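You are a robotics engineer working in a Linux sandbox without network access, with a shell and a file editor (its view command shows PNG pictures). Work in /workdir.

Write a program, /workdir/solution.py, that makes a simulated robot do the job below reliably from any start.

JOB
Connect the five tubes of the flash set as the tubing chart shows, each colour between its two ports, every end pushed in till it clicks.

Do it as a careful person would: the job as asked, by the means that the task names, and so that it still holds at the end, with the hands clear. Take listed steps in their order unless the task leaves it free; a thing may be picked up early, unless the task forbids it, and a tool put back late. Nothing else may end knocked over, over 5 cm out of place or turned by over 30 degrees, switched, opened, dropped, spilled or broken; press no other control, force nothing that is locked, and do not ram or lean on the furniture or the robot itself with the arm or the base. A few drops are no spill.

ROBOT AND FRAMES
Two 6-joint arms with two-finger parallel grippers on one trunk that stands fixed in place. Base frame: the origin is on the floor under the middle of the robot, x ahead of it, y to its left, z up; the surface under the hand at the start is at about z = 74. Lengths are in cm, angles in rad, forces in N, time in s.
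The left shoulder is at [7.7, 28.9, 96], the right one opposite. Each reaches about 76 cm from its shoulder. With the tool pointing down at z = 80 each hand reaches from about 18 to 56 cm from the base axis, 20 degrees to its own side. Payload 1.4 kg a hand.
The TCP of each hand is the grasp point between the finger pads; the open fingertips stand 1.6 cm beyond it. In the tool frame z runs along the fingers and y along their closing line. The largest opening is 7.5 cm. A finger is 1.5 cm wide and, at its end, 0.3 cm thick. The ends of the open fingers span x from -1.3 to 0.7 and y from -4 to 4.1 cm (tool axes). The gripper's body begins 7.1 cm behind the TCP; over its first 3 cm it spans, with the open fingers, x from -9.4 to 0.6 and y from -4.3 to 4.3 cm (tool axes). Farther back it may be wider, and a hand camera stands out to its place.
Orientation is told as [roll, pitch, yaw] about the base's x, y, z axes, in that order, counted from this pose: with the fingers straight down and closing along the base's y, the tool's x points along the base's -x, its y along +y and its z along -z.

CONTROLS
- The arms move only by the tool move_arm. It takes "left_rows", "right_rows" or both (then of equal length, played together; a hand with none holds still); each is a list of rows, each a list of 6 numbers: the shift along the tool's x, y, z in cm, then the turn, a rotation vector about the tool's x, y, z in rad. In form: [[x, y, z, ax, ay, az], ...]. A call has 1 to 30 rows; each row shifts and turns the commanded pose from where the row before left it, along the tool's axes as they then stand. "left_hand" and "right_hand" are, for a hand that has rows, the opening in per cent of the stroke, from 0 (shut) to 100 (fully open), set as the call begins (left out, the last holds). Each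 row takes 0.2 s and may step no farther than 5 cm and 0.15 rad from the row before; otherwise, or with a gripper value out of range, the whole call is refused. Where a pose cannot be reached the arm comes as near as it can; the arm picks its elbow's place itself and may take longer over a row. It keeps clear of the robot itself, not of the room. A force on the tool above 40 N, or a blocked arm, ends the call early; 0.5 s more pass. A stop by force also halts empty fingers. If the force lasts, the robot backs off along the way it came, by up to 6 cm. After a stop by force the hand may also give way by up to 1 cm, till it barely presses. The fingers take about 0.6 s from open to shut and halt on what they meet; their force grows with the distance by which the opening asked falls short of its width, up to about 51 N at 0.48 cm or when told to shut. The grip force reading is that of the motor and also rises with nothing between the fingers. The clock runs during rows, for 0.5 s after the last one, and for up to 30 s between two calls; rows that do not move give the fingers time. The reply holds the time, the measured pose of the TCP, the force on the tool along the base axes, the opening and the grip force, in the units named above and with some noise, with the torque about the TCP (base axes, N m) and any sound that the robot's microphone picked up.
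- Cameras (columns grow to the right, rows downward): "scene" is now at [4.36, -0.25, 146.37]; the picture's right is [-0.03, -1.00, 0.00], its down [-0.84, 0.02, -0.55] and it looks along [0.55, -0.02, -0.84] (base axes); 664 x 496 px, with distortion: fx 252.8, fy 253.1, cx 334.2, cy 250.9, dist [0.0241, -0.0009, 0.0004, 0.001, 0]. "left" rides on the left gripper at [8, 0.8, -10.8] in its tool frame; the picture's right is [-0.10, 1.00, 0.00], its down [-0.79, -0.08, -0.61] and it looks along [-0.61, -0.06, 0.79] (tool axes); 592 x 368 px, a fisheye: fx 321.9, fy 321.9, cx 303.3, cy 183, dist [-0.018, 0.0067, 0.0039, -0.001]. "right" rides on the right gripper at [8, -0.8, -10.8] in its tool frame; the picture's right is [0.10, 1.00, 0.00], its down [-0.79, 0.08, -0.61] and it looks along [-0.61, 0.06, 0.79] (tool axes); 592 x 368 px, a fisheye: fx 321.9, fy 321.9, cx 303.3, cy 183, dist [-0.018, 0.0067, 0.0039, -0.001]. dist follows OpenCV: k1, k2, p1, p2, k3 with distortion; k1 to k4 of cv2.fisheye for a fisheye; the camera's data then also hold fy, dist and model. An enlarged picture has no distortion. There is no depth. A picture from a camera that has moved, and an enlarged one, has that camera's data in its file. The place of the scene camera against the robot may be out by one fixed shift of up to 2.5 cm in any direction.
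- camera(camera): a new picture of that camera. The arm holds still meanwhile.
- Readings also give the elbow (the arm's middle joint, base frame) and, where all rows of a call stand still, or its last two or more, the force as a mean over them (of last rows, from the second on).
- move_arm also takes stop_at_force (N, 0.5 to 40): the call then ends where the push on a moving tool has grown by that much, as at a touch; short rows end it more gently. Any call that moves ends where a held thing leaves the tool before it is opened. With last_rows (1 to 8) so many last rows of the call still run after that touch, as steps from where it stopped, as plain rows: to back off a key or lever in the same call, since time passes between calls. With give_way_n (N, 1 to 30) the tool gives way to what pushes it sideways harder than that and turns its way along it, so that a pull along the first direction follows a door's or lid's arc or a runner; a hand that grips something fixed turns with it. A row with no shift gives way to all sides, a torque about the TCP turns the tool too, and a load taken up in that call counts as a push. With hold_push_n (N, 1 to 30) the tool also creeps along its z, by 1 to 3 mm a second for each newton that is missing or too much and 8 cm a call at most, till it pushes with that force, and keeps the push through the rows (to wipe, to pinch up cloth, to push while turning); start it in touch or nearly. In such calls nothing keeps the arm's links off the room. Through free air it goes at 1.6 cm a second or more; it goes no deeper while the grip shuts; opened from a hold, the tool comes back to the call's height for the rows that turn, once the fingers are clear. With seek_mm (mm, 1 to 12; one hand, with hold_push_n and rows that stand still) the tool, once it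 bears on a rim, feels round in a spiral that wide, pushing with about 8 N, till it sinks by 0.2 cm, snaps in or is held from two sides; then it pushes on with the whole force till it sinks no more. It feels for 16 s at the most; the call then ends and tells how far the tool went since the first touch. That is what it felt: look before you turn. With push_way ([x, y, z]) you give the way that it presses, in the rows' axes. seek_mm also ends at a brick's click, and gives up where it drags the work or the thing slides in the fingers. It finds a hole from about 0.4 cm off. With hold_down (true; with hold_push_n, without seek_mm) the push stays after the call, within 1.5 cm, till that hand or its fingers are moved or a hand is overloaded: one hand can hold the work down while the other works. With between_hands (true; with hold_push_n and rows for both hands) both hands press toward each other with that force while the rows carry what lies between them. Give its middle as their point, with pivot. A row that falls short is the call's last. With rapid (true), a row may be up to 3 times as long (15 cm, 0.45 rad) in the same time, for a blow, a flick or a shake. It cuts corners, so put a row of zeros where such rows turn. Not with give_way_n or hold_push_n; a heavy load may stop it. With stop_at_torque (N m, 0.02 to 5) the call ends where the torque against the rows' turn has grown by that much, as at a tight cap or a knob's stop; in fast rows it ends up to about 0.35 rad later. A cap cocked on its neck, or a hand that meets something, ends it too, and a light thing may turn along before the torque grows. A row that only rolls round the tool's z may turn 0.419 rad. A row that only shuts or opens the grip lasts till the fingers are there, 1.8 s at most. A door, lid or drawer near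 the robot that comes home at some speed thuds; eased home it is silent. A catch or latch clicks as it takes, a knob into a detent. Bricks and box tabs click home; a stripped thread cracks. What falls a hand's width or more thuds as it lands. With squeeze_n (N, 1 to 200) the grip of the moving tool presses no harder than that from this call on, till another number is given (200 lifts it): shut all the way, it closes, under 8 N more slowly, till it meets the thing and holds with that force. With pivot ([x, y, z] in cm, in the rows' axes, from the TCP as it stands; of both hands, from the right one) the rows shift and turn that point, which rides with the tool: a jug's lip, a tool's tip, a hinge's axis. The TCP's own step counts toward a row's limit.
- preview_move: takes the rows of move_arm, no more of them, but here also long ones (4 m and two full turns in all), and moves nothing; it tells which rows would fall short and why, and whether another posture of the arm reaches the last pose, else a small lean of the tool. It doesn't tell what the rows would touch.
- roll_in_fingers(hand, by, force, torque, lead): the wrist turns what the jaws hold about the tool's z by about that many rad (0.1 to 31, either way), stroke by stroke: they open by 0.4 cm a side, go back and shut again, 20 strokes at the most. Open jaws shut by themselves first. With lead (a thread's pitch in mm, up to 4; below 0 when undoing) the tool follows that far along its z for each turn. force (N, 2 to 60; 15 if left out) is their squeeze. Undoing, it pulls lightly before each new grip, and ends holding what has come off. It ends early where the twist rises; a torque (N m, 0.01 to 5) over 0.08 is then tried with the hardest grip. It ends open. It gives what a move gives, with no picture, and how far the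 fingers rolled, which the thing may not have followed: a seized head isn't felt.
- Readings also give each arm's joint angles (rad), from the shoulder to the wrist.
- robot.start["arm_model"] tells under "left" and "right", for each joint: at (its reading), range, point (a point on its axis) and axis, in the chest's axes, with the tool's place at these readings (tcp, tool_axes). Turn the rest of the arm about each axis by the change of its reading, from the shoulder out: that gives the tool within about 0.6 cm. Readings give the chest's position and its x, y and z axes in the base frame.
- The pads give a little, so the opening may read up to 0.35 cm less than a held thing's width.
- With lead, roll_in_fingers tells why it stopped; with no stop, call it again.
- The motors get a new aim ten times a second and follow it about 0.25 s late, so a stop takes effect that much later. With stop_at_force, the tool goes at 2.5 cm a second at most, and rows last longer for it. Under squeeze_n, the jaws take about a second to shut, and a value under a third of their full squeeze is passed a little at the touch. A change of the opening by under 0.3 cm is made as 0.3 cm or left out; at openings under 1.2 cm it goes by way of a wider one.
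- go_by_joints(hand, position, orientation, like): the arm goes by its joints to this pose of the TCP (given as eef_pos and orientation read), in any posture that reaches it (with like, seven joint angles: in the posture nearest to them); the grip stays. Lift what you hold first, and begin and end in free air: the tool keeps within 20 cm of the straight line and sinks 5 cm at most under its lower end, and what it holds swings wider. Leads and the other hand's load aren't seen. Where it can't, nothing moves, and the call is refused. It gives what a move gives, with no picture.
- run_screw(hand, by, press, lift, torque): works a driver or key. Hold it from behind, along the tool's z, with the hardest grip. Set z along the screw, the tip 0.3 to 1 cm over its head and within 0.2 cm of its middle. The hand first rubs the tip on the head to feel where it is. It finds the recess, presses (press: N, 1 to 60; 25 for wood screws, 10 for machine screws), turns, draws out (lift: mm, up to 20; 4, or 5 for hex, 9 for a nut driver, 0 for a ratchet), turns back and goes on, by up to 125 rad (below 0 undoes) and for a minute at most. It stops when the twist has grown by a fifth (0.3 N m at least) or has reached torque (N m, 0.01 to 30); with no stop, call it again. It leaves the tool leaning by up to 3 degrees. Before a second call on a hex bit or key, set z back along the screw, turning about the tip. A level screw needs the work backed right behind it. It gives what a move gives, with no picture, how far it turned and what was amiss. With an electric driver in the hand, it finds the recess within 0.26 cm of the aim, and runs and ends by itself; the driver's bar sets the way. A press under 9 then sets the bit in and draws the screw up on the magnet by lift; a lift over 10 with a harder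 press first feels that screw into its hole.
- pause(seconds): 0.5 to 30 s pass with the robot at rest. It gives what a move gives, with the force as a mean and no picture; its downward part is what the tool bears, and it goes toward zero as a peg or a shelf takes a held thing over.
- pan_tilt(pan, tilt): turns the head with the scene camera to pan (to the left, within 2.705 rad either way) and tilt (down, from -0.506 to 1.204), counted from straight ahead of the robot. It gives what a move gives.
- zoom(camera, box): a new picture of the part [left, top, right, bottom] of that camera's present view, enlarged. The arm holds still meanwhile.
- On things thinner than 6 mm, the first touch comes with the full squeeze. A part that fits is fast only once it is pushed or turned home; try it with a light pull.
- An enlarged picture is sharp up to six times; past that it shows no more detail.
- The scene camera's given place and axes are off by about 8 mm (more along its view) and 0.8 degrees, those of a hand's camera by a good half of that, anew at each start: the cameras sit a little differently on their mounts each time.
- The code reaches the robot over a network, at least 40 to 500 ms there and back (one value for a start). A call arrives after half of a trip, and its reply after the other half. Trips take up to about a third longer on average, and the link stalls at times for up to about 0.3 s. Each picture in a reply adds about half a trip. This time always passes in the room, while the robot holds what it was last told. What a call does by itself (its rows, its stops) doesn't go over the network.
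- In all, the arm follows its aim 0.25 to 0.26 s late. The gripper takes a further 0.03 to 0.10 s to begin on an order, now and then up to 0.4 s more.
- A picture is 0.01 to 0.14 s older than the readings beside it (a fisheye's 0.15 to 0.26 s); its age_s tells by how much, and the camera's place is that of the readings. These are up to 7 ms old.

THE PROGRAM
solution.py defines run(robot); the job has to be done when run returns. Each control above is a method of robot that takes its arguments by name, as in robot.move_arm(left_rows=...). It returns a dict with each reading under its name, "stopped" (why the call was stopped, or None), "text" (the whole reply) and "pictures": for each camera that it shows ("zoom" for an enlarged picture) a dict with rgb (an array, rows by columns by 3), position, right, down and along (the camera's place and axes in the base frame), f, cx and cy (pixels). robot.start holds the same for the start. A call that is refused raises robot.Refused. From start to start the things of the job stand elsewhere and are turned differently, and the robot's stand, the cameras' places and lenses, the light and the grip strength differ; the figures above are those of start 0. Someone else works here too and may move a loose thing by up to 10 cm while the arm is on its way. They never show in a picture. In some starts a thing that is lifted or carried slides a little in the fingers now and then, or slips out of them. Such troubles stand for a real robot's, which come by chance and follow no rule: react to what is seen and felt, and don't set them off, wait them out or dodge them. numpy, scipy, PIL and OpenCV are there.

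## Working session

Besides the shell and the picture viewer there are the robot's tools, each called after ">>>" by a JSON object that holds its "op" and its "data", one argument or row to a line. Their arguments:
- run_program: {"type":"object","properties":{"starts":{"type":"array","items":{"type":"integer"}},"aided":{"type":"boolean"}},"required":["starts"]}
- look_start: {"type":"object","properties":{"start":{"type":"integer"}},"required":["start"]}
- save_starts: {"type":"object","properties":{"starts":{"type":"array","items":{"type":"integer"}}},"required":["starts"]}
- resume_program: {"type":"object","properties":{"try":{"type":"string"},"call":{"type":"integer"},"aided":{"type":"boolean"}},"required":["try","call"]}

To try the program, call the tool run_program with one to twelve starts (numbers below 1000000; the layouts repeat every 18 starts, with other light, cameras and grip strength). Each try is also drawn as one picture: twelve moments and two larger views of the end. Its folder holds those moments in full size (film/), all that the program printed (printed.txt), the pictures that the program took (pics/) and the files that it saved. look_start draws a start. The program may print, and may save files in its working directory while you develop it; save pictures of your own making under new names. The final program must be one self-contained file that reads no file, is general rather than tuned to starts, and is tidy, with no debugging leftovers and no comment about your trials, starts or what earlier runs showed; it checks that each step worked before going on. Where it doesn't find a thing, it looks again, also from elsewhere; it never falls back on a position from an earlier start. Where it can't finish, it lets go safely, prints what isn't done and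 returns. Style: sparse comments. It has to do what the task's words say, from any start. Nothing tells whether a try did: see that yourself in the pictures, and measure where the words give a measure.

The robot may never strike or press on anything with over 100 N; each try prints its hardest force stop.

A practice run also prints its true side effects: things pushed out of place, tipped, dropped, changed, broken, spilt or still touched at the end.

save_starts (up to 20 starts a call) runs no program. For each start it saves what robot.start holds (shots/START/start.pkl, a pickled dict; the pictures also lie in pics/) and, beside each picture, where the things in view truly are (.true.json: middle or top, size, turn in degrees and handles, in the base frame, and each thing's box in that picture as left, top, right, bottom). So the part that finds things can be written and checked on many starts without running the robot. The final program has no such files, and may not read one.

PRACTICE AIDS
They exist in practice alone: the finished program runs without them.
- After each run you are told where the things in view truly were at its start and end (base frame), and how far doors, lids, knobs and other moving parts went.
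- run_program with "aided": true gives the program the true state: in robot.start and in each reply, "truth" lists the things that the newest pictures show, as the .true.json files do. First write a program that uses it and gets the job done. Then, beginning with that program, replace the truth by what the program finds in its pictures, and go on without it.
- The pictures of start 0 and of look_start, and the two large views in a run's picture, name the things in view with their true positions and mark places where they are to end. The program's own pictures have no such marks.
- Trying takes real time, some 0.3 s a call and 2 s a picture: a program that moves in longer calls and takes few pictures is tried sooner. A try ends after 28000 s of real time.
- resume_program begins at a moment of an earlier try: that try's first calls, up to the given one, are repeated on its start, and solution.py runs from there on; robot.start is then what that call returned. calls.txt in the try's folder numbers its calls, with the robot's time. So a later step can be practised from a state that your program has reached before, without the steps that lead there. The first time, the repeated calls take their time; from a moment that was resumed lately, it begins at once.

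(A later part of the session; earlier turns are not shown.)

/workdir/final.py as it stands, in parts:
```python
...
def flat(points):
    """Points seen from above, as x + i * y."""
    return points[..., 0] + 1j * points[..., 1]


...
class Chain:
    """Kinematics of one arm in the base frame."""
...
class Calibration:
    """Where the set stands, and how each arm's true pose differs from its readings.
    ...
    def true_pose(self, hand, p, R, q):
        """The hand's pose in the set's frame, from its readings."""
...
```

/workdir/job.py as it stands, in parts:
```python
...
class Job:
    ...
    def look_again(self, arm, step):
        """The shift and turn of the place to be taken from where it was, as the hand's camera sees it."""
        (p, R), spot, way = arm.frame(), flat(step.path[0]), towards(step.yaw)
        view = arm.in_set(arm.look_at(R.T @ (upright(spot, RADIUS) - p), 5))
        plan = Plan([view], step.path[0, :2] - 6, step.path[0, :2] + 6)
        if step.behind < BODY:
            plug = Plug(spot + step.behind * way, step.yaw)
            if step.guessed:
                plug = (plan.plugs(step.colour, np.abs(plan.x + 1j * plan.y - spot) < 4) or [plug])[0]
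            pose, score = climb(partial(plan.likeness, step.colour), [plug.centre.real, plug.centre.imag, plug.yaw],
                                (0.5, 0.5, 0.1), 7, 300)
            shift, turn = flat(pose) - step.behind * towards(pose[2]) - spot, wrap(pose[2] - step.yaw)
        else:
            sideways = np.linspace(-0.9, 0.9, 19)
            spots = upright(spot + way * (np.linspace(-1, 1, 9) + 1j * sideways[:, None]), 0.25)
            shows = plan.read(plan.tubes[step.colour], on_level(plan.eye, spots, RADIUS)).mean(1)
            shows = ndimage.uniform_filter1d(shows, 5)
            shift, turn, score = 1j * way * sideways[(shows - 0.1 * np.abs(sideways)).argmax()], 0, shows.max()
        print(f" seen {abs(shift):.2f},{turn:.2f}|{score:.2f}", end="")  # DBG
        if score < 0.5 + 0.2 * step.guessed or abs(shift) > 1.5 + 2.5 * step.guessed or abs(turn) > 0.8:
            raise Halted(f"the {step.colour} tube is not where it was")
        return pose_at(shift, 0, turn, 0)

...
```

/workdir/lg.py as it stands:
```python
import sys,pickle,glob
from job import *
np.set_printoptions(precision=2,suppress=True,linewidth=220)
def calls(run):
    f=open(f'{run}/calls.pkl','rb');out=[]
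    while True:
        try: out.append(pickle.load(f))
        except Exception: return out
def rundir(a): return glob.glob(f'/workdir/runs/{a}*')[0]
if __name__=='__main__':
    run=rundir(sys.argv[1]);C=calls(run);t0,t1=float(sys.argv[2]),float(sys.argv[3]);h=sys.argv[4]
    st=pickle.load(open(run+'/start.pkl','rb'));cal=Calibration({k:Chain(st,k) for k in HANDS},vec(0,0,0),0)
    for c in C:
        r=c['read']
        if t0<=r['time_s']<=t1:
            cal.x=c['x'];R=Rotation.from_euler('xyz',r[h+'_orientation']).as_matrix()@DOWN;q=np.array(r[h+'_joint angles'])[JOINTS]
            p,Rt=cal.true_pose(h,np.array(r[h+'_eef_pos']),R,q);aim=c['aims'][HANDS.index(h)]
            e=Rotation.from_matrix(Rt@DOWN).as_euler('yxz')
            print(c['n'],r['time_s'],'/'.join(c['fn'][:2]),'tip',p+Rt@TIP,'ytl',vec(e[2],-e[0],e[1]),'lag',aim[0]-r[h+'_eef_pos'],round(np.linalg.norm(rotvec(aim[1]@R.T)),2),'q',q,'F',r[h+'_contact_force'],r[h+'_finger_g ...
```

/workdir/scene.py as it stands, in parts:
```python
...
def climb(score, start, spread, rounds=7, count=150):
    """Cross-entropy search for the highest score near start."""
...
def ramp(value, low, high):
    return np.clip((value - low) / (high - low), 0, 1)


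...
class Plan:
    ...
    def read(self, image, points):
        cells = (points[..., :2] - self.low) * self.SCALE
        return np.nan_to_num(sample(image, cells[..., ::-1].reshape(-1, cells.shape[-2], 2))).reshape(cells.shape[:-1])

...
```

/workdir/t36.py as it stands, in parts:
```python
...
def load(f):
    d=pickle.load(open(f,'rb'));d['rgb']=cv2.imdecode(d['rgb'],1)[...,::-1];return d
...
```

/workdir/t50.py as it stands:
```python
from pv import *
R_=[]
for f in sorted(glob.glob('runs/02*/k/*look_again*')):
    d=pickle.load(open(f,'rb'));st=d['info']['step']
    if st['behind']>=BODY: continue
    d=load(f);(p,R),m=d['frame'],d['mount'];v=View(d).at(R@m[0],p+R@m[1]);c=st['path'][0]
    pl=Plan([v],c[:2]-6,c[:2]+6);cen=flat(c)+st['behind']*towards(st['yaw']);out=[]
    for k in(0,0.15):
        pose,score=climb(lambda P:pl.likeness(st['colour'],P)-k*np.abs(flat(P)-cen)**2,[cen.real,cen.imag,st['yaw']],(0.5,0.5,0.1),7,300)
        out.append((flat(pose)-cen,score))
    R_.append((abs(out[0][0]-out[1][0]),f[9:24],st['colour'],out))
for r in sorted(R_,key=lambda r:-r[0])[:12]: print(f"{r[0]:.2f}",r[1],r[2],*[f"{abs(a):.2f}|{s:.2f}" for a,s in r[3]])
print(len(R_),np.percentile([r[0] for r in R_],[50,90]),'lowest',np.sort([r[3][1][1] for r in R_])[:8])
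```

```bash
cd /workdir && python - <<'E'
def sub(f,*pairs):
    s=open(f).read()
    for a,b in pairs:
        assert s.count(a)==1,(f,a,s.count(a)); s=s.replace(a,b)
    open(f,'w').write(s)
sub('job.py',
('''            pose, score = climb(partial(plan.likeness, step.colour), [plug.centre.real, plug.centre.imag, plug.yaw],
                                (0.5, 0.5, 0.1), 7, 300)
''','''
            def likeness(poses):
                return plan.likeness(step.colour, poses) - 0.3 * ramp(np.abs(flat(poses) - plug.centre), 0.6, 1.2)

            pose, score = climb(likeness, [plug.centre.real, plug.centre.imag, plug.yaw], (0.5, 0.5, 0.1), 7, 300)
'''),
('score < 0.5 + 0.2 * step.guessed','score < 0.45 + 0.25 * step.guessed'))
E
sed -i 's/for k in(0,0.15):/for k in(0,0.3):/; s/-k\*np.abs(flat(P)-cen)\*\*2/-k*ramp(np.abs(flat(P)-cen),0.6,1.2)/' t50.py; python t50.py | sed -n '1,5p;13,14p'
cat > t51.py <<'E'
"""depths at the leans of every push"""
from lg import *
import itertools
rows=[]
for run in sorted(glob.glob('runs/02*')):
    C=calls(run);st=pickle.load(open(run+'/start.pkl','rb'));cal=Calibration({k:Chain(st,k) for k in HANDS},vec(0,0,0),0)
    def tip(c,h):
        r=c['read'];cal.x=c['x'];R=Rotation.from_euler('xyz',r[h+'_orientation']).as_matrix()@DOWN
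        p,Rt=cal.true_pose(h,np.array(r[h+'_eef_pos']),R,np.array(r[h+'_joint angles'])[JOINTS]);return p+Rt@TIP
    for k,g in itertools.groupby(range(len(C)),lambda i:'push' in C[i]['fn'] and 'connect' in C[i]['fn']):
        if not k: continue
        g=list(g);h=min(HANDS,key=lambda h:C[g[0]]['read'][h+'_finger_gap'] if C[g[0]]['read'][h+'_eef_pos'][2]<85 else 99)
        t0=tip(C[g[0]-1],h);T=np.array([tip(C[i],h)-t0 for i in g]);F=np.array([C[i]['read'][h+'_contact_force'] for i in g])
        ok=any(C[i]['read'].get('heard') for i in g)
        rows.append((run[14:],h[0],round(t0[1]),'ok' if ok else 'rim' if len(g)==5 else 'fail',T[1:4,0]-0.5,T[3,1:]-T[0,1:],F[3,0]))
ok=[r for r in rows if r[3]=='ok'];D=np.array([r[4] for r in ok]);print(len(ok),'diff',np.percentile(D[:,2]-D[:,0],[0,5,25,50,75,100]),'last',np.percentile(D[:,2],[0,5,25,50,75,100]))
print('F',np.percentile([r[6] for r in ok],[0,5,50,95,100]))
for i,r in enumerate(rows):
    if r[3]!='ok' or rows[i-1][3]=='rim': print(*r)
E
python t51.py
```

```text
1.20 start35/k/0193_ black 1.11|0.65 0.09|0.63
0.99 start33/k/0109_ black 1.28|0.69 0.58|0.61
0.88 start33/k/0116_ black 1.04|0.65 0.54|0.61
0.11 start25/k/0080_ blue 0.45|0.93 0.46|0.93
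0.08 start27/k/0485_ green 0.42|0.93 0.46|0.94
324 [0.00396642 0.00932133] lowest [0.60648966 0.60689088 0.62842333 0.64666458 0.65312484 0.66623212
 0.68190611 0.69451695]
200 diff [0.26 0.3  0.35 0.4  0.45 0.6 ] last [0.29 0.39 0.49 0.57 0.66 0.96]
F [-12.3  -10.1   -7.25  -5.4   -3.9 ]
23 l -13 rim [0.03 0.17 0.27] [0.08 0.24] -5.9
23 l -13 rim [0.01 0.07 0.18] [0.01 0.15] -9.7
23 l -13 ok [0.07 0.24 0.39] [0.12 0.19] -6.1
26 l -5 rim [0.07 0.19 0.31] [-0.03  0.2 ] -4.3
26 l -6 ok [0.06 0.22 0.41] [0.05 0.24] -7.6
26 l -18 rim [0.   0.1  0.26] [-0.05  0.31] -5.6
26 l -18 ok [0.22 0.43 0.66] [0.22 0.2 ] -7.5
19 l -5 rim [0.03 0.17 0.27] [-0.08  0.28] -4.9
19 l -6 ok [-0.08  0.14  0.34] [0.04 0.27] -6.4
27 l -5 rim [0.07 0.17 0.3 ] [0.09 0.16] -3.4
27 l -6 rim [0.01 0.11 0.2 ] [0.1  0.23] -8.5
27 l -6 rim [0.01 0.09 0.16] [0.07 0.17] -6.7
27 l -5 rim [0.03 0.12 0.24] [0.1  0.21] -4.2
27 l -6 rim [-0.17 -0.07 -0.01] [0.05 0.16] -6.9
27 r -58 ok [0.11 0.31 0.47] [0.01 0.18] -8.5
27 l -5 rim [0.11 0.18 0.34] [0.08 0.03] -6.1
27 l -6 ok [0.13 0.39 0.61] [0.16 0.2 ] -9.2
27 r -44 fail [0.13 0.33 0.49] [-0.05  0.15] -9.9
28 l -13 rim [0.12 0.23 0.33] [0.1  0.08] -10.1
28 l -13 rim [0.22 0.29 0.41] [0.13 0.07] -9.2
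28 l -13 rim [0.03 0.11 0.21] [0.08 0.15] -8.5
28 l -13 ok [0.14 0.39 0.61] [0.04 0.19] -8.2
30 r -58 rim [0.02 0.1  0.24] [-0.01  0.24] -5.2
30 r -58 rim [0.04 0.18 0.23] [-0.06  0.1 ] -7.0
30 r -58 ok [0.17 0.35 0.49] [-0.07  0.14] -6.3
30 l 0 rim [-0.03  0.03  0.17] [-0.12  0.21] -4.3
30 l 0 ok [-0.07  0.14  0.36] [-0.07  0.23] -5.5
30 l -13 rim [-0.05  0.06  0.15] [0.03 0.12] -3.3
30 l -13 ok [0.02 0.32 0.46] [0.02 0.24] -8.1
```

```bash
cd /workdir && ls && wc -l core.py scene.py plan.py job.py && cat build.py
```

```text
__pycache__
base.py
build.py
core.py
dev.py
exp10.py
exp8.py
exp9.py
final.py
harness.py
hs.py
job.py
lg.py
mont.py
panel.py
pics
plan.py
pv.py
runs
scene.py
shots
show.py
sim.py
simall.sh
solution.py
start0
t1.py
t10.py
t11.py
t12.py
t13.py
t14.py
t15.py
t16.py
t17.py
t18.py
t19.py
t2.py
t20.py
t21.py
t22.py
t23.py
t24.py
t25.py
t26.py
t27.py
t28.py
t29.py
t3.py
t30.py
t31.py
t32.py
t33.py
t34.py
t35.py
t36.py
t37.py
t38.py
t39.py
t4.py
t40.py
t41.py
t42.py
t43.py
t44.py
t45.py
t46.py
t47.py
t48.py
t49.py
t5.py
t50.py
t51.py
t6.py
t7.py
t8.py
t9.py
tmp
  606 core.py
  349 scene.py
  449 plan.py
  317 job.py
 1721 total
"""joins the parts into one file: build.py out"""
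import re,sys
HEAD='''"""Connects the five tubes of the flash set as its tubing chart shows.

The head camera finds the set and the tubes; each hand's camera, looking at the ports, shows where that hand truly is.
Then, one step at a time and with a fresh look after each, a plug is pushed in till it clicks, or a tube is first
moved to where a hand can take its plug.
"""
from collections import Counter
from contextlib import suppress
from dataclasses import dataclass
from functools import partial

import cv2
import numpy as np
from scipy import ndimage
from scipy.optimize import least_squares
from scipy.sparse import coo_matrix, csgraph
from scipy.spatial import cKDTree
from scipy.spatial.transform import Rotation
'''
parts=[]
for f,title in(('core.py',None),('scene.py','the bench as the cameras show it'),('plan.py','choosing the next step'),('job.py','doing the steps')):
    L=[l for l in open(f).read().split('\n') if not l.endswith('# DBG') and not re.match(r'(from \S+ )?import ',l)]
    parts.append((f'# ---- {title} ----\n\n' if title else '')+'\n'.join(L).strip('\n')+'\n')
s=HEAD+'\n'+'\n\n'.join(parts)+'\n\ndef run(robot):\n    Job(robot).run()\n'
open(sys.argv[1],'w').write(s)
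```

```bash
cd /workdir && cat core.py
```

```text
import cv2
import numpy as np
from scipy import ndimage
from scipy.optimize import least_squares
from scipy.spatial import cKDTree
from scipy.spatial.transform import Rotation

# Lengths are in cm. The set's frame: x into its front, y to the left from
# the port SOLVENTS A, z up from the bench.
PORTS = {"SOLVENTS A": 0.0, "SOLVENTS B": -5.6, "PUMP A": -12.8, "PUMP B": -18.3,
         "PUMP OUT": -23.8, "DETECTOR IN": -31.0, "DETECTOR OUT": -36.6,
         "COLUMN IN": -44.0, "COLUMN OUT": -49.6, "COLLECT IN": -57.8}
PORT_Y = np.array(list(PORTS.values()))
MODULES = [(3.2, -8.8), (-9.8, -26.8), (-27.8, -39.8), (-40.8, -52.8), (-53.8, -61.8)]
PORT_Z, RING, BAND, SET_TOP = 2.6, 0.835, (5.2, 6.6), 7.1
BENCH_Z, CLEAR = 74.0, 8.5

HANDS = ("left", "right")
JOINTS = [0, 1, 3, 4, 5, 6]
DOWN = np.diag([-1.0, 1.0, -1.0])
X, Y, Z = np.eye(3)
STROKE = 7.5
TIP = np.array([0.6, 0.0, 1.6])
TIP_HALF = 0.13
STILL = [0.0] * 6
STIFFNESS = 100 * np.array([200, 250, 250, 13.6, 11, 11])  # N cm per rad
PARKED = np.array([-1.1, 0.15, 1.6, 1.39, 1.57, 0.0])
ELBOW_LEAST, BODY_FRONT = 0.55, 20.5


def vec(*v):
    return np.array(v, float)


def rot(v):
    return cv2.Rodrigues(np.asarray(v, float))[0]


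def rotvec(R):
    return Rotation.from_matrix(R).as_rotvec()


def unit(v):
    return v / np.linalg.norm(v, axis=-1, keepdims=True)


def skew(v):
    return np.array([[0, -v[2], v[1]], [v[2], 0, -v[0]], [-v[1], v[0], 0]])


def wrap(a):
    return (a + np.pi) % (2 * np.pi) - np.pi


def stack(*parts):
    return np.stack(np.broadcast_arrays(*parts), -1).astype(float)


def flat(points):
    """Points seen from above, as x + i * y."""
    return points[..., 0] + 1j * points[..., 1]


def upright(spots, z):
    return stack(np.real(spots), np.imag(spots), z)


def towards(yaw):
    return np.exp(1j * yaw)


def heading(yaw):
    return stack(np.cos(yaw), np.sin(yaw), 0)


def attitude(yaw, tilt, lean=0.0):
    """Fingers down, swung forward by tilt, leaning about the heading, turned to yaw."""
    angles = stack(yaw, lean, -tilt)
    return Rotation.from_euler("ZXY", angles.reshape(-1, 3)).as_matrix().reshape(*angles.shape, 3) @ DOWN


class View:
    """A picture with its camera's pose (R, t) in some frame."""

    def __init__(self, pic):
        self.rgb = np.asarray(pic["rgb"])
        self.R = Rotation.from_matrix(np.array([pic["right"], pic["down"], pic["along"]]).T).as_matrix()
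        self.t = np.array(pic["position"], float)
        self.f = vec(pic["f"], pic.get("fy", pic["f"]))
        self.c = vec(pic["cx"], pic["cy"])
        self.model, self.dist = pic.get("model"), pic.get("dist")

    def at(self, R, t):
        other = object.__new__(View)
        other.__dict__.update(self.__dict__, R=R, t=t)
        return other

    def project(self, points):
        p = (np.asarray(points, float) - self.t) @ self.R
        k = self.dist
        if self.model == "fisheye":
            r = np.hypot(p[..., 0], p[..., 1]) + 1e-9
            a = np.arctan2(r, p[..., 2])
            scale = a * (1 + k[0] * a**2 + k[1] * a**4 + k[2] * a**6 + k[3] * a**8) / r
        else:
            scale = 1 / np.maximum(p[..., 2], 1e-3)
            if self.model:
                r2 = np.minimum((p[..., 0]**2 + p[..., 1]**2) * scale**2, 9)
                scale = scale * (1 + k[0] * r2 + k[1] * r2**2)
        return p[..., :2] * scale[..., None] * self.f + self.c

    def rays(self, uv):
        xy = (np.asarray(uv, float) - self.c) / self.f
        return unit(np.concatenate([xy, np.ones_like(xy[..., :1])], -1)) @ self.R.T

    def box(self, points):
        uv = self.project(points)
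        size = self.rgb.shape[1::-1]
        lo, hi = np.clip(uv.min(0), 0, size), np.clip(uv.max(0), 0, size)
        return [int(v) for v in (*lo, *np.ceil(hi))]

    def read(self, image, points):
        return sample(image, self.project(points))

    def brightness(self):
        return np.log(cv2.GaussianBlur(self.rgb[..., :2].astype(np.float32).mean(2), (0, 0), 0.8) + 12)


def sample(image, uv):
    uv = np.clip(uv, -9, 9999).astype(np.float32)
    return cv2.remap(image, uv[..., 0], uv[..., 1], cv2.INTER_LINEAR, borderValue=(np.nan,) * 4)


def peaks(score, size, least):
    return np.argwhere((score == cv2.dilate(score, np.ones((size, size)))) & (score > least))


# ---- the set's front as a landmark ----

def front_edges():
    points, normals = [], []
    for y in PORT_Y:
        for a in np.arange(20) * np.pi / 10:
            n = vec(0, np.cos(a), np.sin(a))
            if n[2] < 0.9:
                points.append(vec(0, y, PORT_Z) + RING * n)
                normals.append(n)
    for left, right in MODULES:
        for y in np.arange(left - 0.6, right + 0.5, -0.5):
            points += [vec(0, y, BAND[0]), vec(0, y, BAND[1])]
            normals += [-Z, Z]
    return np.array(points), np.array(normals)


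EDGE_POINTS, EDGE_NORMALS = front_edges()


def on_front(rays, R, t):
    d = rays @ R.T
    return t - d * (t[0] / d[:, 0])[:, None]


def find_rings(view, y_range, z_range, s=8):
    """Dark rings on the plane x = 0, as (y, z, score)."""
    ys, zs = np.arange(*y_range, 1 / s), np.arange(*z_range, 1 / s)
    y, z = np.meshgrid(ys, zs)
    face = view.read(view.brightness(), stack(0, y, z))
    seen = np.isfinite(face)
    dz, dy = np.mgrid[-12:13, -12:13] / s
    r = np.hypot(dy, dz)
    ring = np.clip((r - RING) * s + 0.5, 0, 1).astype(np.float32)
    mask = ((r < 1.35) & (r > 0.4) & (dz < 1.05)).astype(np.float32)
    score = cv2.matchTemplate(np.nan_to_num(face), ring, cv2.TM_CCOEFF_NORMED, mask=mask)
    score = np.nan_to_num(score, posinf=0, neginf=0)
    score[(cv2.erode(seen.astype(np.uint8), np.ones((21, 21)))[12:-12, 12:-12] == 0) | (score > 1)] = 0
    i, j = peaks(score, 9, 0.7).T
    return np.c_[ys[j + 12], zs[i + 12], score[i, j]]


def match_rings(rings, reach):
    """Pairs (port, ring) of the row of ports that fits the rings best."""
    best, pairs = 0, np.zeros((0, 2), int)
    scale, slope = [a.ravel() for a in np.meshgrid(np.arange(0.88, 1.125, 0.01), np.arange(-0.12, 0.125, 0.015))]
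    for ring in rings:
        for y in PORT_Y:
            shift = np.linalg.norm(ring[:2] - [y, PORT_Z])
            if shift > reach:
                continue
            row = ring[:2] + np.stack([np.outer(scale, PORT_Y - y), np.outer(slope, PORT_Y - y)], -1)
            dist = np.linalg.norm(row[:, :, None] - rings[:, :2], axis=-1)
            near, which = dist.min(2), dist.argmin(2)
            value = (rings[which, 2] * np.clip(1 - near / 0.6, 0, 1)).sum(1) - 0.3 * shift / reach
            k = value.argmax()
            if value[k] > best:
                best, pairs = value[k], np.c_[np.arange(len(PORT_Y)), which[k]][near[k] < 0.6]
    return pairs


def pose_from_rings(view, rings, pairs, spread):
    rays = (np.c_[np.zeros(len(pairs)), rings[pairs[:, 1], :2]] - view.t) @ view.R
    ports = np.c_[PORT_Y[pairs[:, 0]], np.full(len(pairs), PORT_Z)]

    def misfit(x):
        hit = on_front(rays, rot(x[3:]) @ view.R, view.t + x[:3])
        return np.r_[(hit[:, 1:] - ports).ravel() / 0.08, x / np.repeat(spread, 3)]

    x = least_squares(misfit, np.zeros(6)).x
    return view.at(rot(x[3:]) @ view.R, view.t + x[:3])


def fit_front(views, prior, spread, ranges=(0.5, 0.3, 0.15, 0.1)):
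    """Camera pose from the edges of rings and bands in views that share it.

    Gives R, t, the information that the edges hold, and how many of them fit."""
    R, t = views[0].R, views[0].t
    images = [v.brightness() for v in views]
    for reach in ranges:
        steps = np.linspace(-reach - 0.06, reach + 0.06, 41)
        step = steps[1] - steps[0]
        w = max(1, round(0.06 / step))
        found = []
        for view, image in zip(views, images):
            profile = view.at(R, t).read(image, EDGE_POINTS[:, None] + steps[:, None] * EDGE_NORMALS[:, None])
            rise = np.nan_to_num(profile[:, 2 * w:] - profile[:, :-2 * w])
            i, j = np.arange(len(rise)), rise.argmax(1)
            good = (rise[i, j] > 0.12) & (j > 0) & (j < rise.shape[1] - 1) & np.isfinite(profile).all(1)
            j = np.clip(j, 1, rise.shape[1] - 2)
            a, b, c = rise[i, j - 1], rise[i, j], rise[i, j + 1]
            offset = steps[j + w] + step * 0.5 * (a - c) / np.minimum(a - 2 * b + c, -1e-6)
            found.append(np.c_[i, offset][good])
        index, offset = np.vstack(found).T
        if len(index) < 12:
            return R, t, np.zeros((6, 6)), 0
        points, normals = EDGE_POINTS[index.astype(int)], EDGE_NORMALS[index.astype(int)]
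        rays = (points + offset[:, None] * normals - t) @ R

        def miss(x):
            return ((on_front(rays, rot(x[3:]) @ R, t + x[:3]) - points) * normals).sum(1)

        def misfit(x):
            e = miss(x) / (reach / 3)
            away = np.r_[t + x[:3] - prior.t, rotvec(rot(x[3:]) @ R @ prior.R.T)]
            return np.r_[np.sign(e) * np.sqrt(np.log1p(e * e)), away / np.repeat(spread, 3)]

        x = least_squares(misfit, np.zeros(6)).x
        fits = np.abs(miss(x)) < 0.04
        slope = np.array([(miss(x + d) - miss(x))[fits] / 1e-4 for d in 1e-4 * np.eye(6)])
        R, t = rot(x[3:]) @ R, t + x[:3]
    return R, t, slope @ slope.T / 0.04**2, int(fits.sum())


def sight_front(view, reach, spread):
    """fit_front for one view whose pose may be out by reach at the front."""
    fits = [(view.R, view.t, np.zeros((6, 6)), 0)]
    for nearer in np.linspace(-0.8, 0.8, 1 + 2 * int(reach / 2)) * reach:
        guess = view.at(view.R, view.t + nearer * X)
        rings = find_rings(guess, (-68, 10), (-7, 12))
        pairs = match_rings(rings, reach)
        if len(pairs) > 1:
            fits.append(fit_front([pose_from_rings(guess, rings, pairs, spread)], view, spread))
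    return max(fits, key=lambda fit: fit[3])


def find_fingertips(views, gap):
    """Shift of the hand camera on its mount, from views given in the tool's frame."""
    view = views[0]
    backlit = np.sort([v.rgb.astype(np.float32).max(2) for v in views], 0)[-2]
    rays, tips = [], []
    for side in (-1, 1):
        tip = TIP + side * (gap / 2 + TIP_HALF) * Y
        half = 1.5 * view.f[0] / np.linalg.norm(tip - view.t)
        steps = np.arange(-half, half, 0.25)
        uv = view.project(tip) + np.stack(np.meshgrid(steps, steps), -1)
        patch = sample(backlit, uv)
        dark, bright = np.percentile(patch, [3, 60])
        labels, _ = ndimage.label(ndimage.binary_opening(patch < dark + 0.4 * (bright - dark), iterations=2))
        finger = labels == np.bincount(labels[labels > 0]).argmax()
        point = uv[finger]
        rays.append(view.rays(point[point[:, 1] < point[:, 1].min() + half * 0.05].mean(0)))
        tips.append(tip)
    across = [np.eye(3) - np.outer(r, r) for r in rays]
    return np.linalg.solve(sum(across), sum(a @ p for a, p in zip(across, tips))) - view.t


# ---- arms ----

class Chain:
    """Kinematics of one arm in the base frame."""

    def __init__(self, start, hand):
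        model, chest = start["arm_model"][hand], np.array(start["chest position"])
        self.at = np.array(model["at"])[JOINTS]
        self.low, self.high = np.array(model["range"])[JOINTS].T
        self.low[2] = ELBOW_LEAST
        self.points = np.array(model["point"])[JOINTS] + chest
        self.axes = unit(np.array(model["axis"])[JOINTS])
        self.tcp = np.array(model["tcp"]) + chest
        self.tool = Rotation.from_matrix(np.array(model["tool_axes"]).T).as_matrix()
        self.bearing = np.arctan2(-self.axes[1, 0], self.axes[1, 1])
        wrist = self.points[5] + self.axes[5] * ((self.points[4] - self.points[5]) @ self.axes[5])
        self.wrist = (wrist - self.tcp) @ self.tool
        self.links = [self.in_plane(v, self.bearing) for v in np.diff([*self.points[:4], wrist], axis=0)]
        self.senses = np.sign([self.axes[0, 2], 1, 1, 1, self.axes[4] @ heading(self.bearing),
                               self.axes[5] @ self.tool[:, 2]])

    def forward(self, q):
        R, t = np.eye(3), np.zeros(3)
        points, axes = np.empty((6, 3)), np.empty((6, 3))
        for i in range(6):
            points[i], axes[i] = R @ self.points[i] + t, R @ self.axes[i]
            R = R @ rot(self.axes[i] * (q[i] - self.at[i]))
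            t = points[i] - R @ self.points[i]
        return R @ self.tcp + t, R @ self.tool, points, axes

    @staticmethod
    def in_plane(v, bearing):
        """A vector as reach + i * height, in the upright plane of the arm."""
        return (v * heading(bearing)).sum(-1) + 1j * v[..., 2]

    def inverse(self, p, R):
        """The joint angles for poses, with the elbow up; it is straight for a pose too far away."""
        wrist, along = p + R @ self.wrist - self.points[0], R[..., 2]
        bearing = np.arctan2(wrist[..., 1], wrist[..., 0])
        shoulder, upper, fore, link = self.links
        pitch = np.angle(link / self.in_plane(along, bearing))
        span = self.in_plane(wrist, bearing) - shoulder - link * towards(-pitch)
        rise = np.arccos(np.clip((abs(upper)**2 + abs(span)**2 - abs(fore)**2) / (2 * abs(upper * span)), -1, 1))
        elbow = abs(upper) * towards(np.angle(span) + rise)
        first, second = np.angle(upper / elbow), np.angle(fore / (span - elbow))
        across = heading(bearing + np.pi / 2)
        hinge = (np.cross(along, across)[..., None] * R).sum(-2)
        roll = np.angle(flat(heading(self.bearing) @ self.tool) / flat(hinge))
        swivel = np.arcsin((along * across).sum(-1)) - np.arcsin(self.tool[:, 2] @ heading(self.bearing + np.pi / 2))
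        change = stack(bearing - self.bearing, first, second - first, pitch - second, swivel, roll)
        return wrap(self.at + self.senses * change)

    def weight(self, q):
        """Rough gravity torques (N m), by which the joints sag."""
        _, R, points, axes = self.forward(q)
        centres = [points[1], points[1:3].mean(0), points[2:4].mean(0), points[4], points[5], points[5] + 3 * R[:, 2]]
        moments = vec(0, 1.2, 1.0, 0.35, 0.35, 0.6)[:, None] * 0.0981
        return np.array([np.cross((moments * (centres - points[i]))[i:].sum(0), -Z) @ axes[i] for i in range(6)])


class Calibration:
    """Where the set stands, and how each arm's true pose differs from its readings.

    x: the set's origin and yaw; then for each hand its joints' offsets, their sag
    under load, and a small shift and turn of the hand itself."""

    ARM_SPREAD = np.r_[[0.02, 0.02, 0.02, 0.04, 0.03, 0.03], [1e-5, 0.002, 0.002, 0.012, 0.012, 1e-5],
                       [0.1] * 3, [0.006] * 3]

    def __init__(self, chains, origin, yaw):
        self.chains, self.sightings = chains, []
        self.prior = np.r_[origin[:2], BENCH_Z, yaw, np.zeros(36)]
        self.spread = np.r_[2.5, 2.5, 0.4, 0.015, self.ARM_SPREAD, self.ARM_SPREAD]
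        self.x = self.prior.copy()

    @staticmethod
    def part(hand):
        return slice(4, 22) if hand == "left" else slice(22, 40)

    def true_pose(self, hand, p, R, q):
        """The hand's pose in the set's frame, from its readings."""
        chain, x = self.chains[hand], self.x[self.part(hand)]
        p0, R0 = chain.forward(q)[:2]
        p1, R1 = chain.forward(q + x[:6] + x[6:12] * chain.weight(q))[:2]
        p, R = p1 + R1 @ R0.T @ (p - p0), R1 @ R0.T @ R
        back = rot(-self.x[3] * Z)
        return back @ (p + R @ x[12:15] - self.x[:3]), back @ R @ rot(x[15:])

    def sightings_of(self, hand):
        return [sighting for sighting in self.sightings if sighting[0] == hand]

    def in_base(self, p, R):
        turn = rot(self.x[3] * Z)
        return p @ turn.T + self.x[:3], turn @ R

    def add(self, hand, reading, mount, R, t, information):
        loose = np.diag(np.repeat([0.07, 0.003], 3)**2)
        weight = information @ np.linalg.inv(np.eye(6) + loose @ information)
        self.sightings.append((hand, reading, mount, R, t, weight))
        for _ in range(3):
            normal, pull = np.diag(self.spread**-2), (self.prior - self.x) / self.spread**2
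            for sighting in self.sightings:
                error, jac, weight = self.linearise(*sighting)
                trust = 1 / max(1, np.sqrt(abs(error @ weight @ error)) / 5)
                normal += trust * jac.T @ weight @ jac
                pull += trust * jac.T @ weight @ error
            self.x += np.linalg.solve(normal, pull)

    def linearise(self, hand, reading, mount, R, t, weight):
        p, turned = self.true_pose(hand, *reading)
        camera = p + turned @ mount[1]
        back = rot(-self.x[3] * Z)
        _, _, points, axes = self.chains[hand].forward(reading[2])
        points, axes = (points - self.x[:3]) @ back.T, axes @ back.T
        joints = np.vstack([np.cross(axes, camera - points).T, axes.T])
        jac = np.zeros((6, 40))
        jac[:3, :3], jac[:, 3] = -back, -np.r_[np.cross(Z, camera), Z]
        jac[:, self.part(hand)] = np.c_[joints, joints * self.chains[hand].weight(reading[2]),
                                        np.vstack([turned, np.zeros((3, 3))]),
                                        np.vstack([skew(p - camera) @ turned, turned])]
        return np.r_[t - camera, rotvec(R @ (turned @ mount[0]).T)], jac, weight


def rows_between(p0, R0, p1, R1, step, turn):
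    spin = rotvec(R0.T @ R1)
    n = int(max(1, np.ceil(np.linalg.norm(p1 - p0) / step), np.ceil(np.linalg.norm(spin) / turn)))
    return [np.r_[(R0 @ rot(spin * i / n)).T @ (p1 - p0) / n, spin / n].tolist() for i in range(n)]


def frame(pose):
    """The TCP's place and axes for a pose: the fingertips' x, y, z, then yaw, tilt, lean."""
    R = attitude(pose[..., 3], pose[..., 4], pose[..., 5])
    return pose[..., :3] - R @ TIP, R


def raised(pose, z):
    return np.where(np.arange(6) == 2, z, pose)


class Halted(Exception):
    """A step did not go as planned."""


class Arm:
    def __init__(self, rig, hand):
        self.rig, self.hand = rig, hand
        self.side = 1 if hand == "left" else -1
        self.chain = Chain(rig.state, hand)
        self.aim = self.reading()[:2]
        self.goal, self.shut = None, False
        self.fisheye = self.in_tool(rig.state["pictures"][hand])
        self.shift = np.zeros(3)

    def sense(self, name):
        return np.array(self.rig.state[f"{self.hand}_{name}"], float)

    def reading(self):
        R = Rotation.from_euler("xyz", self.sense("orientation")).as_matrix() @ DOWN
        return self.sense("eef_pos"), R, self.sense("joint angles")[JOINTS]

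    def frame(self):
        return self.rig.calibration.true_pose(self.hand, *self.reading())

    def pose(self):
        p, R = self.frame()
        back, lean, yaw = Rotation.from_matrix(R @ DOWN).as_euler("yxz")
        return np.r_[p + R @ TIP, yaw, -back, lean]

    def tip(self):
        return self.pose()[:3]

    def in_tool(self, picture):
        view, (p, R, _) = View(picture), self.reading()
        return view.at(R.T @ view.R, R.T @ (view.t - p))

    def mount(self):
        return self.fisheye.R, self.fisheye.t + self.shift

    def look(self, box):
        """An enlarged picture, with its camera in the hand's frame."""
        return View(self.rig.zoom(self.hand, box)).at(*self.mount())

    def look_at(self, point, half):
        corners = point + half * (np.array([[-1, -1, 0], [-1, 1, 0], [1, -1, 0], [1, 1, 0]]) @ self.fisheye.R.T)
        return self.look(self.fisheye.at(*self.mount()).box(corners))

    def in_set(self, view):
        p, R = self.frame()
        return view.at(R @ view.R, p + R @ view.t)

    def reaches(self, pose, margin=0.07):
        calibration = self.rig.calibration
        p, R = calibration.in_base(*frame(pose))
        q = self.chain.inverse(p, R) - calibration.x[calibration.part(self.hand)][:6]
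        return ((np.minimum(q - self.chain.low, self.chain.high - q).min(-1) > margin)
                & ((p + R @ self.fisheye.t)[..., 0] > BODY_FRONT))

    def solve(self, pose):
        """The reading at which the hand truly has this pose."""
        calibration = self.rig.calibration
        p, R = want_p, want_R = calibration.in_base(*frame(pose))
        for _ in range(3):
            got_p, got_R = calibration.in_base(*calibration.true_pose(self.hand, p, R, self.chain.inverse(p, R)))
            p, R = p + want_p - got_p, want_R @ got_R.T @ R
        return p, R

    def play(self, rows, gap=None, **options):
        if gap is not None:
            options[f"{self.hand}_hand"], self.shut = float(np.clip(100 * gap / STROKE, 0, 100)), gap == 0
        for i in range(0, len(rows), 30):
            reply = self.rig.call("move_arm", **{f"{self.hand}_rows": rows[i:i + 30]}, **options)
            trouble = reply["stopped"] or next((key for key in reply if "out of reach" in key), None)
            if trouble:
                self.aim = self.reading()[:2]
                self.goal = None if self.goal is None else self.pose()
                raise Halted(trouble)

    def drive(self, aims, step=4.0, turn=0.13, rest=0, **options):
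        """Through poses given as readings."""
        rows = []
        for aim in aims:
            rows += rows_between(*self.aim, *aim, step, turn)
            self.aim = aim
        self.play(rows + [STILL] * rest, **options)

    def move(self, *poses, **options):
        """Through true poses of the set's frame."""
        aims = []
        for pose in poses:
            legs = 1 + int(np.abs(pose - self.goal)[3:].max() / 0.6)
            aims += [self.solve(between) for between in np.linspace(self.goal, pose, legs + 1)[1:]]
            self.goal = pose
        self.drive(aims, **options)

    def swing(self, end):
        """Aims that lead to these joint angles: the arm draws in high, turns, and reaches out again."""
        start = self.chain.inverse(*self.aim)
        drawn = [np.r_[q[0], PARKED[1:3], np.clip(q[1:4].sum() - PARKED[1:3].sum(), 1.0, 1.4), q[4:]]
                 for q in (start, end)]
        aims = []
        for a, b in zip([start, *drawn], [*drawn, end]):
            steps = int(max(np.abs(b - a).max(), np.abs(b - a)[[0, 4, 5]].sum() / 1.2) / 0.12 + 0.9)
            aims += [self.chain.forward(q)[:2] for q in np.linspace(a, b, steps + 1)[1:]]
        return aims

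    def reach_out(self, pose, gap):
        above = self.solve(raised(pose, max(pose[2], CLEAR)))
        self.goal = pose
        self.drive([*self.swing(self.chain.inverse(*above)), self.solve(pose)], 4.9, 0.148, rest=2, gap=gap)

    def park(self):
        if self.goal is not None and self.tip()[2] < CLEAR:
            self.move(np.r_[self.tip()[:2], CLEAR, self.goal[3:]], step=2.5)
        self.drive(self.swing(PARKED), 4.9, 0.148, rest=1)
        self.goal = None

    def nudge(self, shift, turn=np.eye(3), **options):
        """A small step from the present aim, along the set's axes."""
        axes = rot(self.rig.calibration.x[3] * Z)
        self.drive([(self.aim[0] + axes @ shift, axes @ turn @ axes.T @ self.aim[1])], **options)

    def settle(self, within=0.07, tries=3):
        """Works off what the soft joints leave undone."""
        p, R = frame(self.goal)
        for _ in range(tries):
            here, turned = self.frame()
            if np.linalg.norm(p - here) < within and np.linalg.norm(rotvec(R @ turned.T)) < 0.02:
                break
            self.nudge(0.8 * np.clip(p - here, -1.5, 1.5), R @ turned.T, rest=1)
            if np.linalg.norm(self.sense("contact_force")) > 20:
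                raise Halted("the hand is caught on something")

    def touch_down(self):
        """Lowers the fingertips until they bear lightly on something; gives their height."""
        self.nudge((0.85 - self.tip()[2]) * Z, step=0.4, rest=2, stop_at_force=22)
        idle = min(self.sense("mean force")[2], 5)
        aside = 0.6 * (self.goal[:3] - self.tip()) * (1, 1, 0)
        for _ in range(8):
            height = self.tip()[2]
            self.nudge(aside - 0.22 * Z, rest=2)
            short, aside = 0.22 - (height - self.tip()[2]), 0 * aside
            if self.sense("mean force")[2] > idle + (2.5 if short > 0.11 else 8):
                break
        return self.tip()[2]

    def grip(self, gap):
        self.play([STILL] * 4, gap=gap)
        return float(self.sense("finger_gap"))

    def press(self, aim, point, force):
        """Aims past a pose by as much as the joints yield when that point of the tool exerts the force."""
        q = self.reading()[2]
        p, R, points, axes = self.chain.forward(q)
        bent_p, bent_R = self.chain.forward(q + np.cross(axes, p + R @ point - points) @ force / STIFFNESS)[:2]
        self.drive([(aim[0] + bent_p - p, bent_R @ R.T @ aim[1])], step=0.5, rest=2)


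class Rig:
    def __init__(self, robot):
        self.robot, self.state = robot, robot.start
        self.arms = [Arm(self, hand) for hand in HANDS]
        self.calibration = None
        self.sounds = []

    def call(self, name, **arguments):
        try:
            reply = getattr(self.robot, name)(**arguments)
        except self.robot.Refused as refusal:
            for arm in self.arms:
                arm.aim = arm.reading()[:2]
            raise Halted(f"{name} was refused: {refusal}") from refusal
        if "left_eef_pos" in reply:
            self.state = reply
        if reply.get("heard"):
            self.sounds.append(str(reply["heard"]))
        return reply

    def clicked(self):
        return any("snap" in sound or "click" in sound for sound in self.sounds)

    def zoom(self, camera, box):
        return self.call("zoom", camera=camera, box=box)["pictures"]["zoom"]
```

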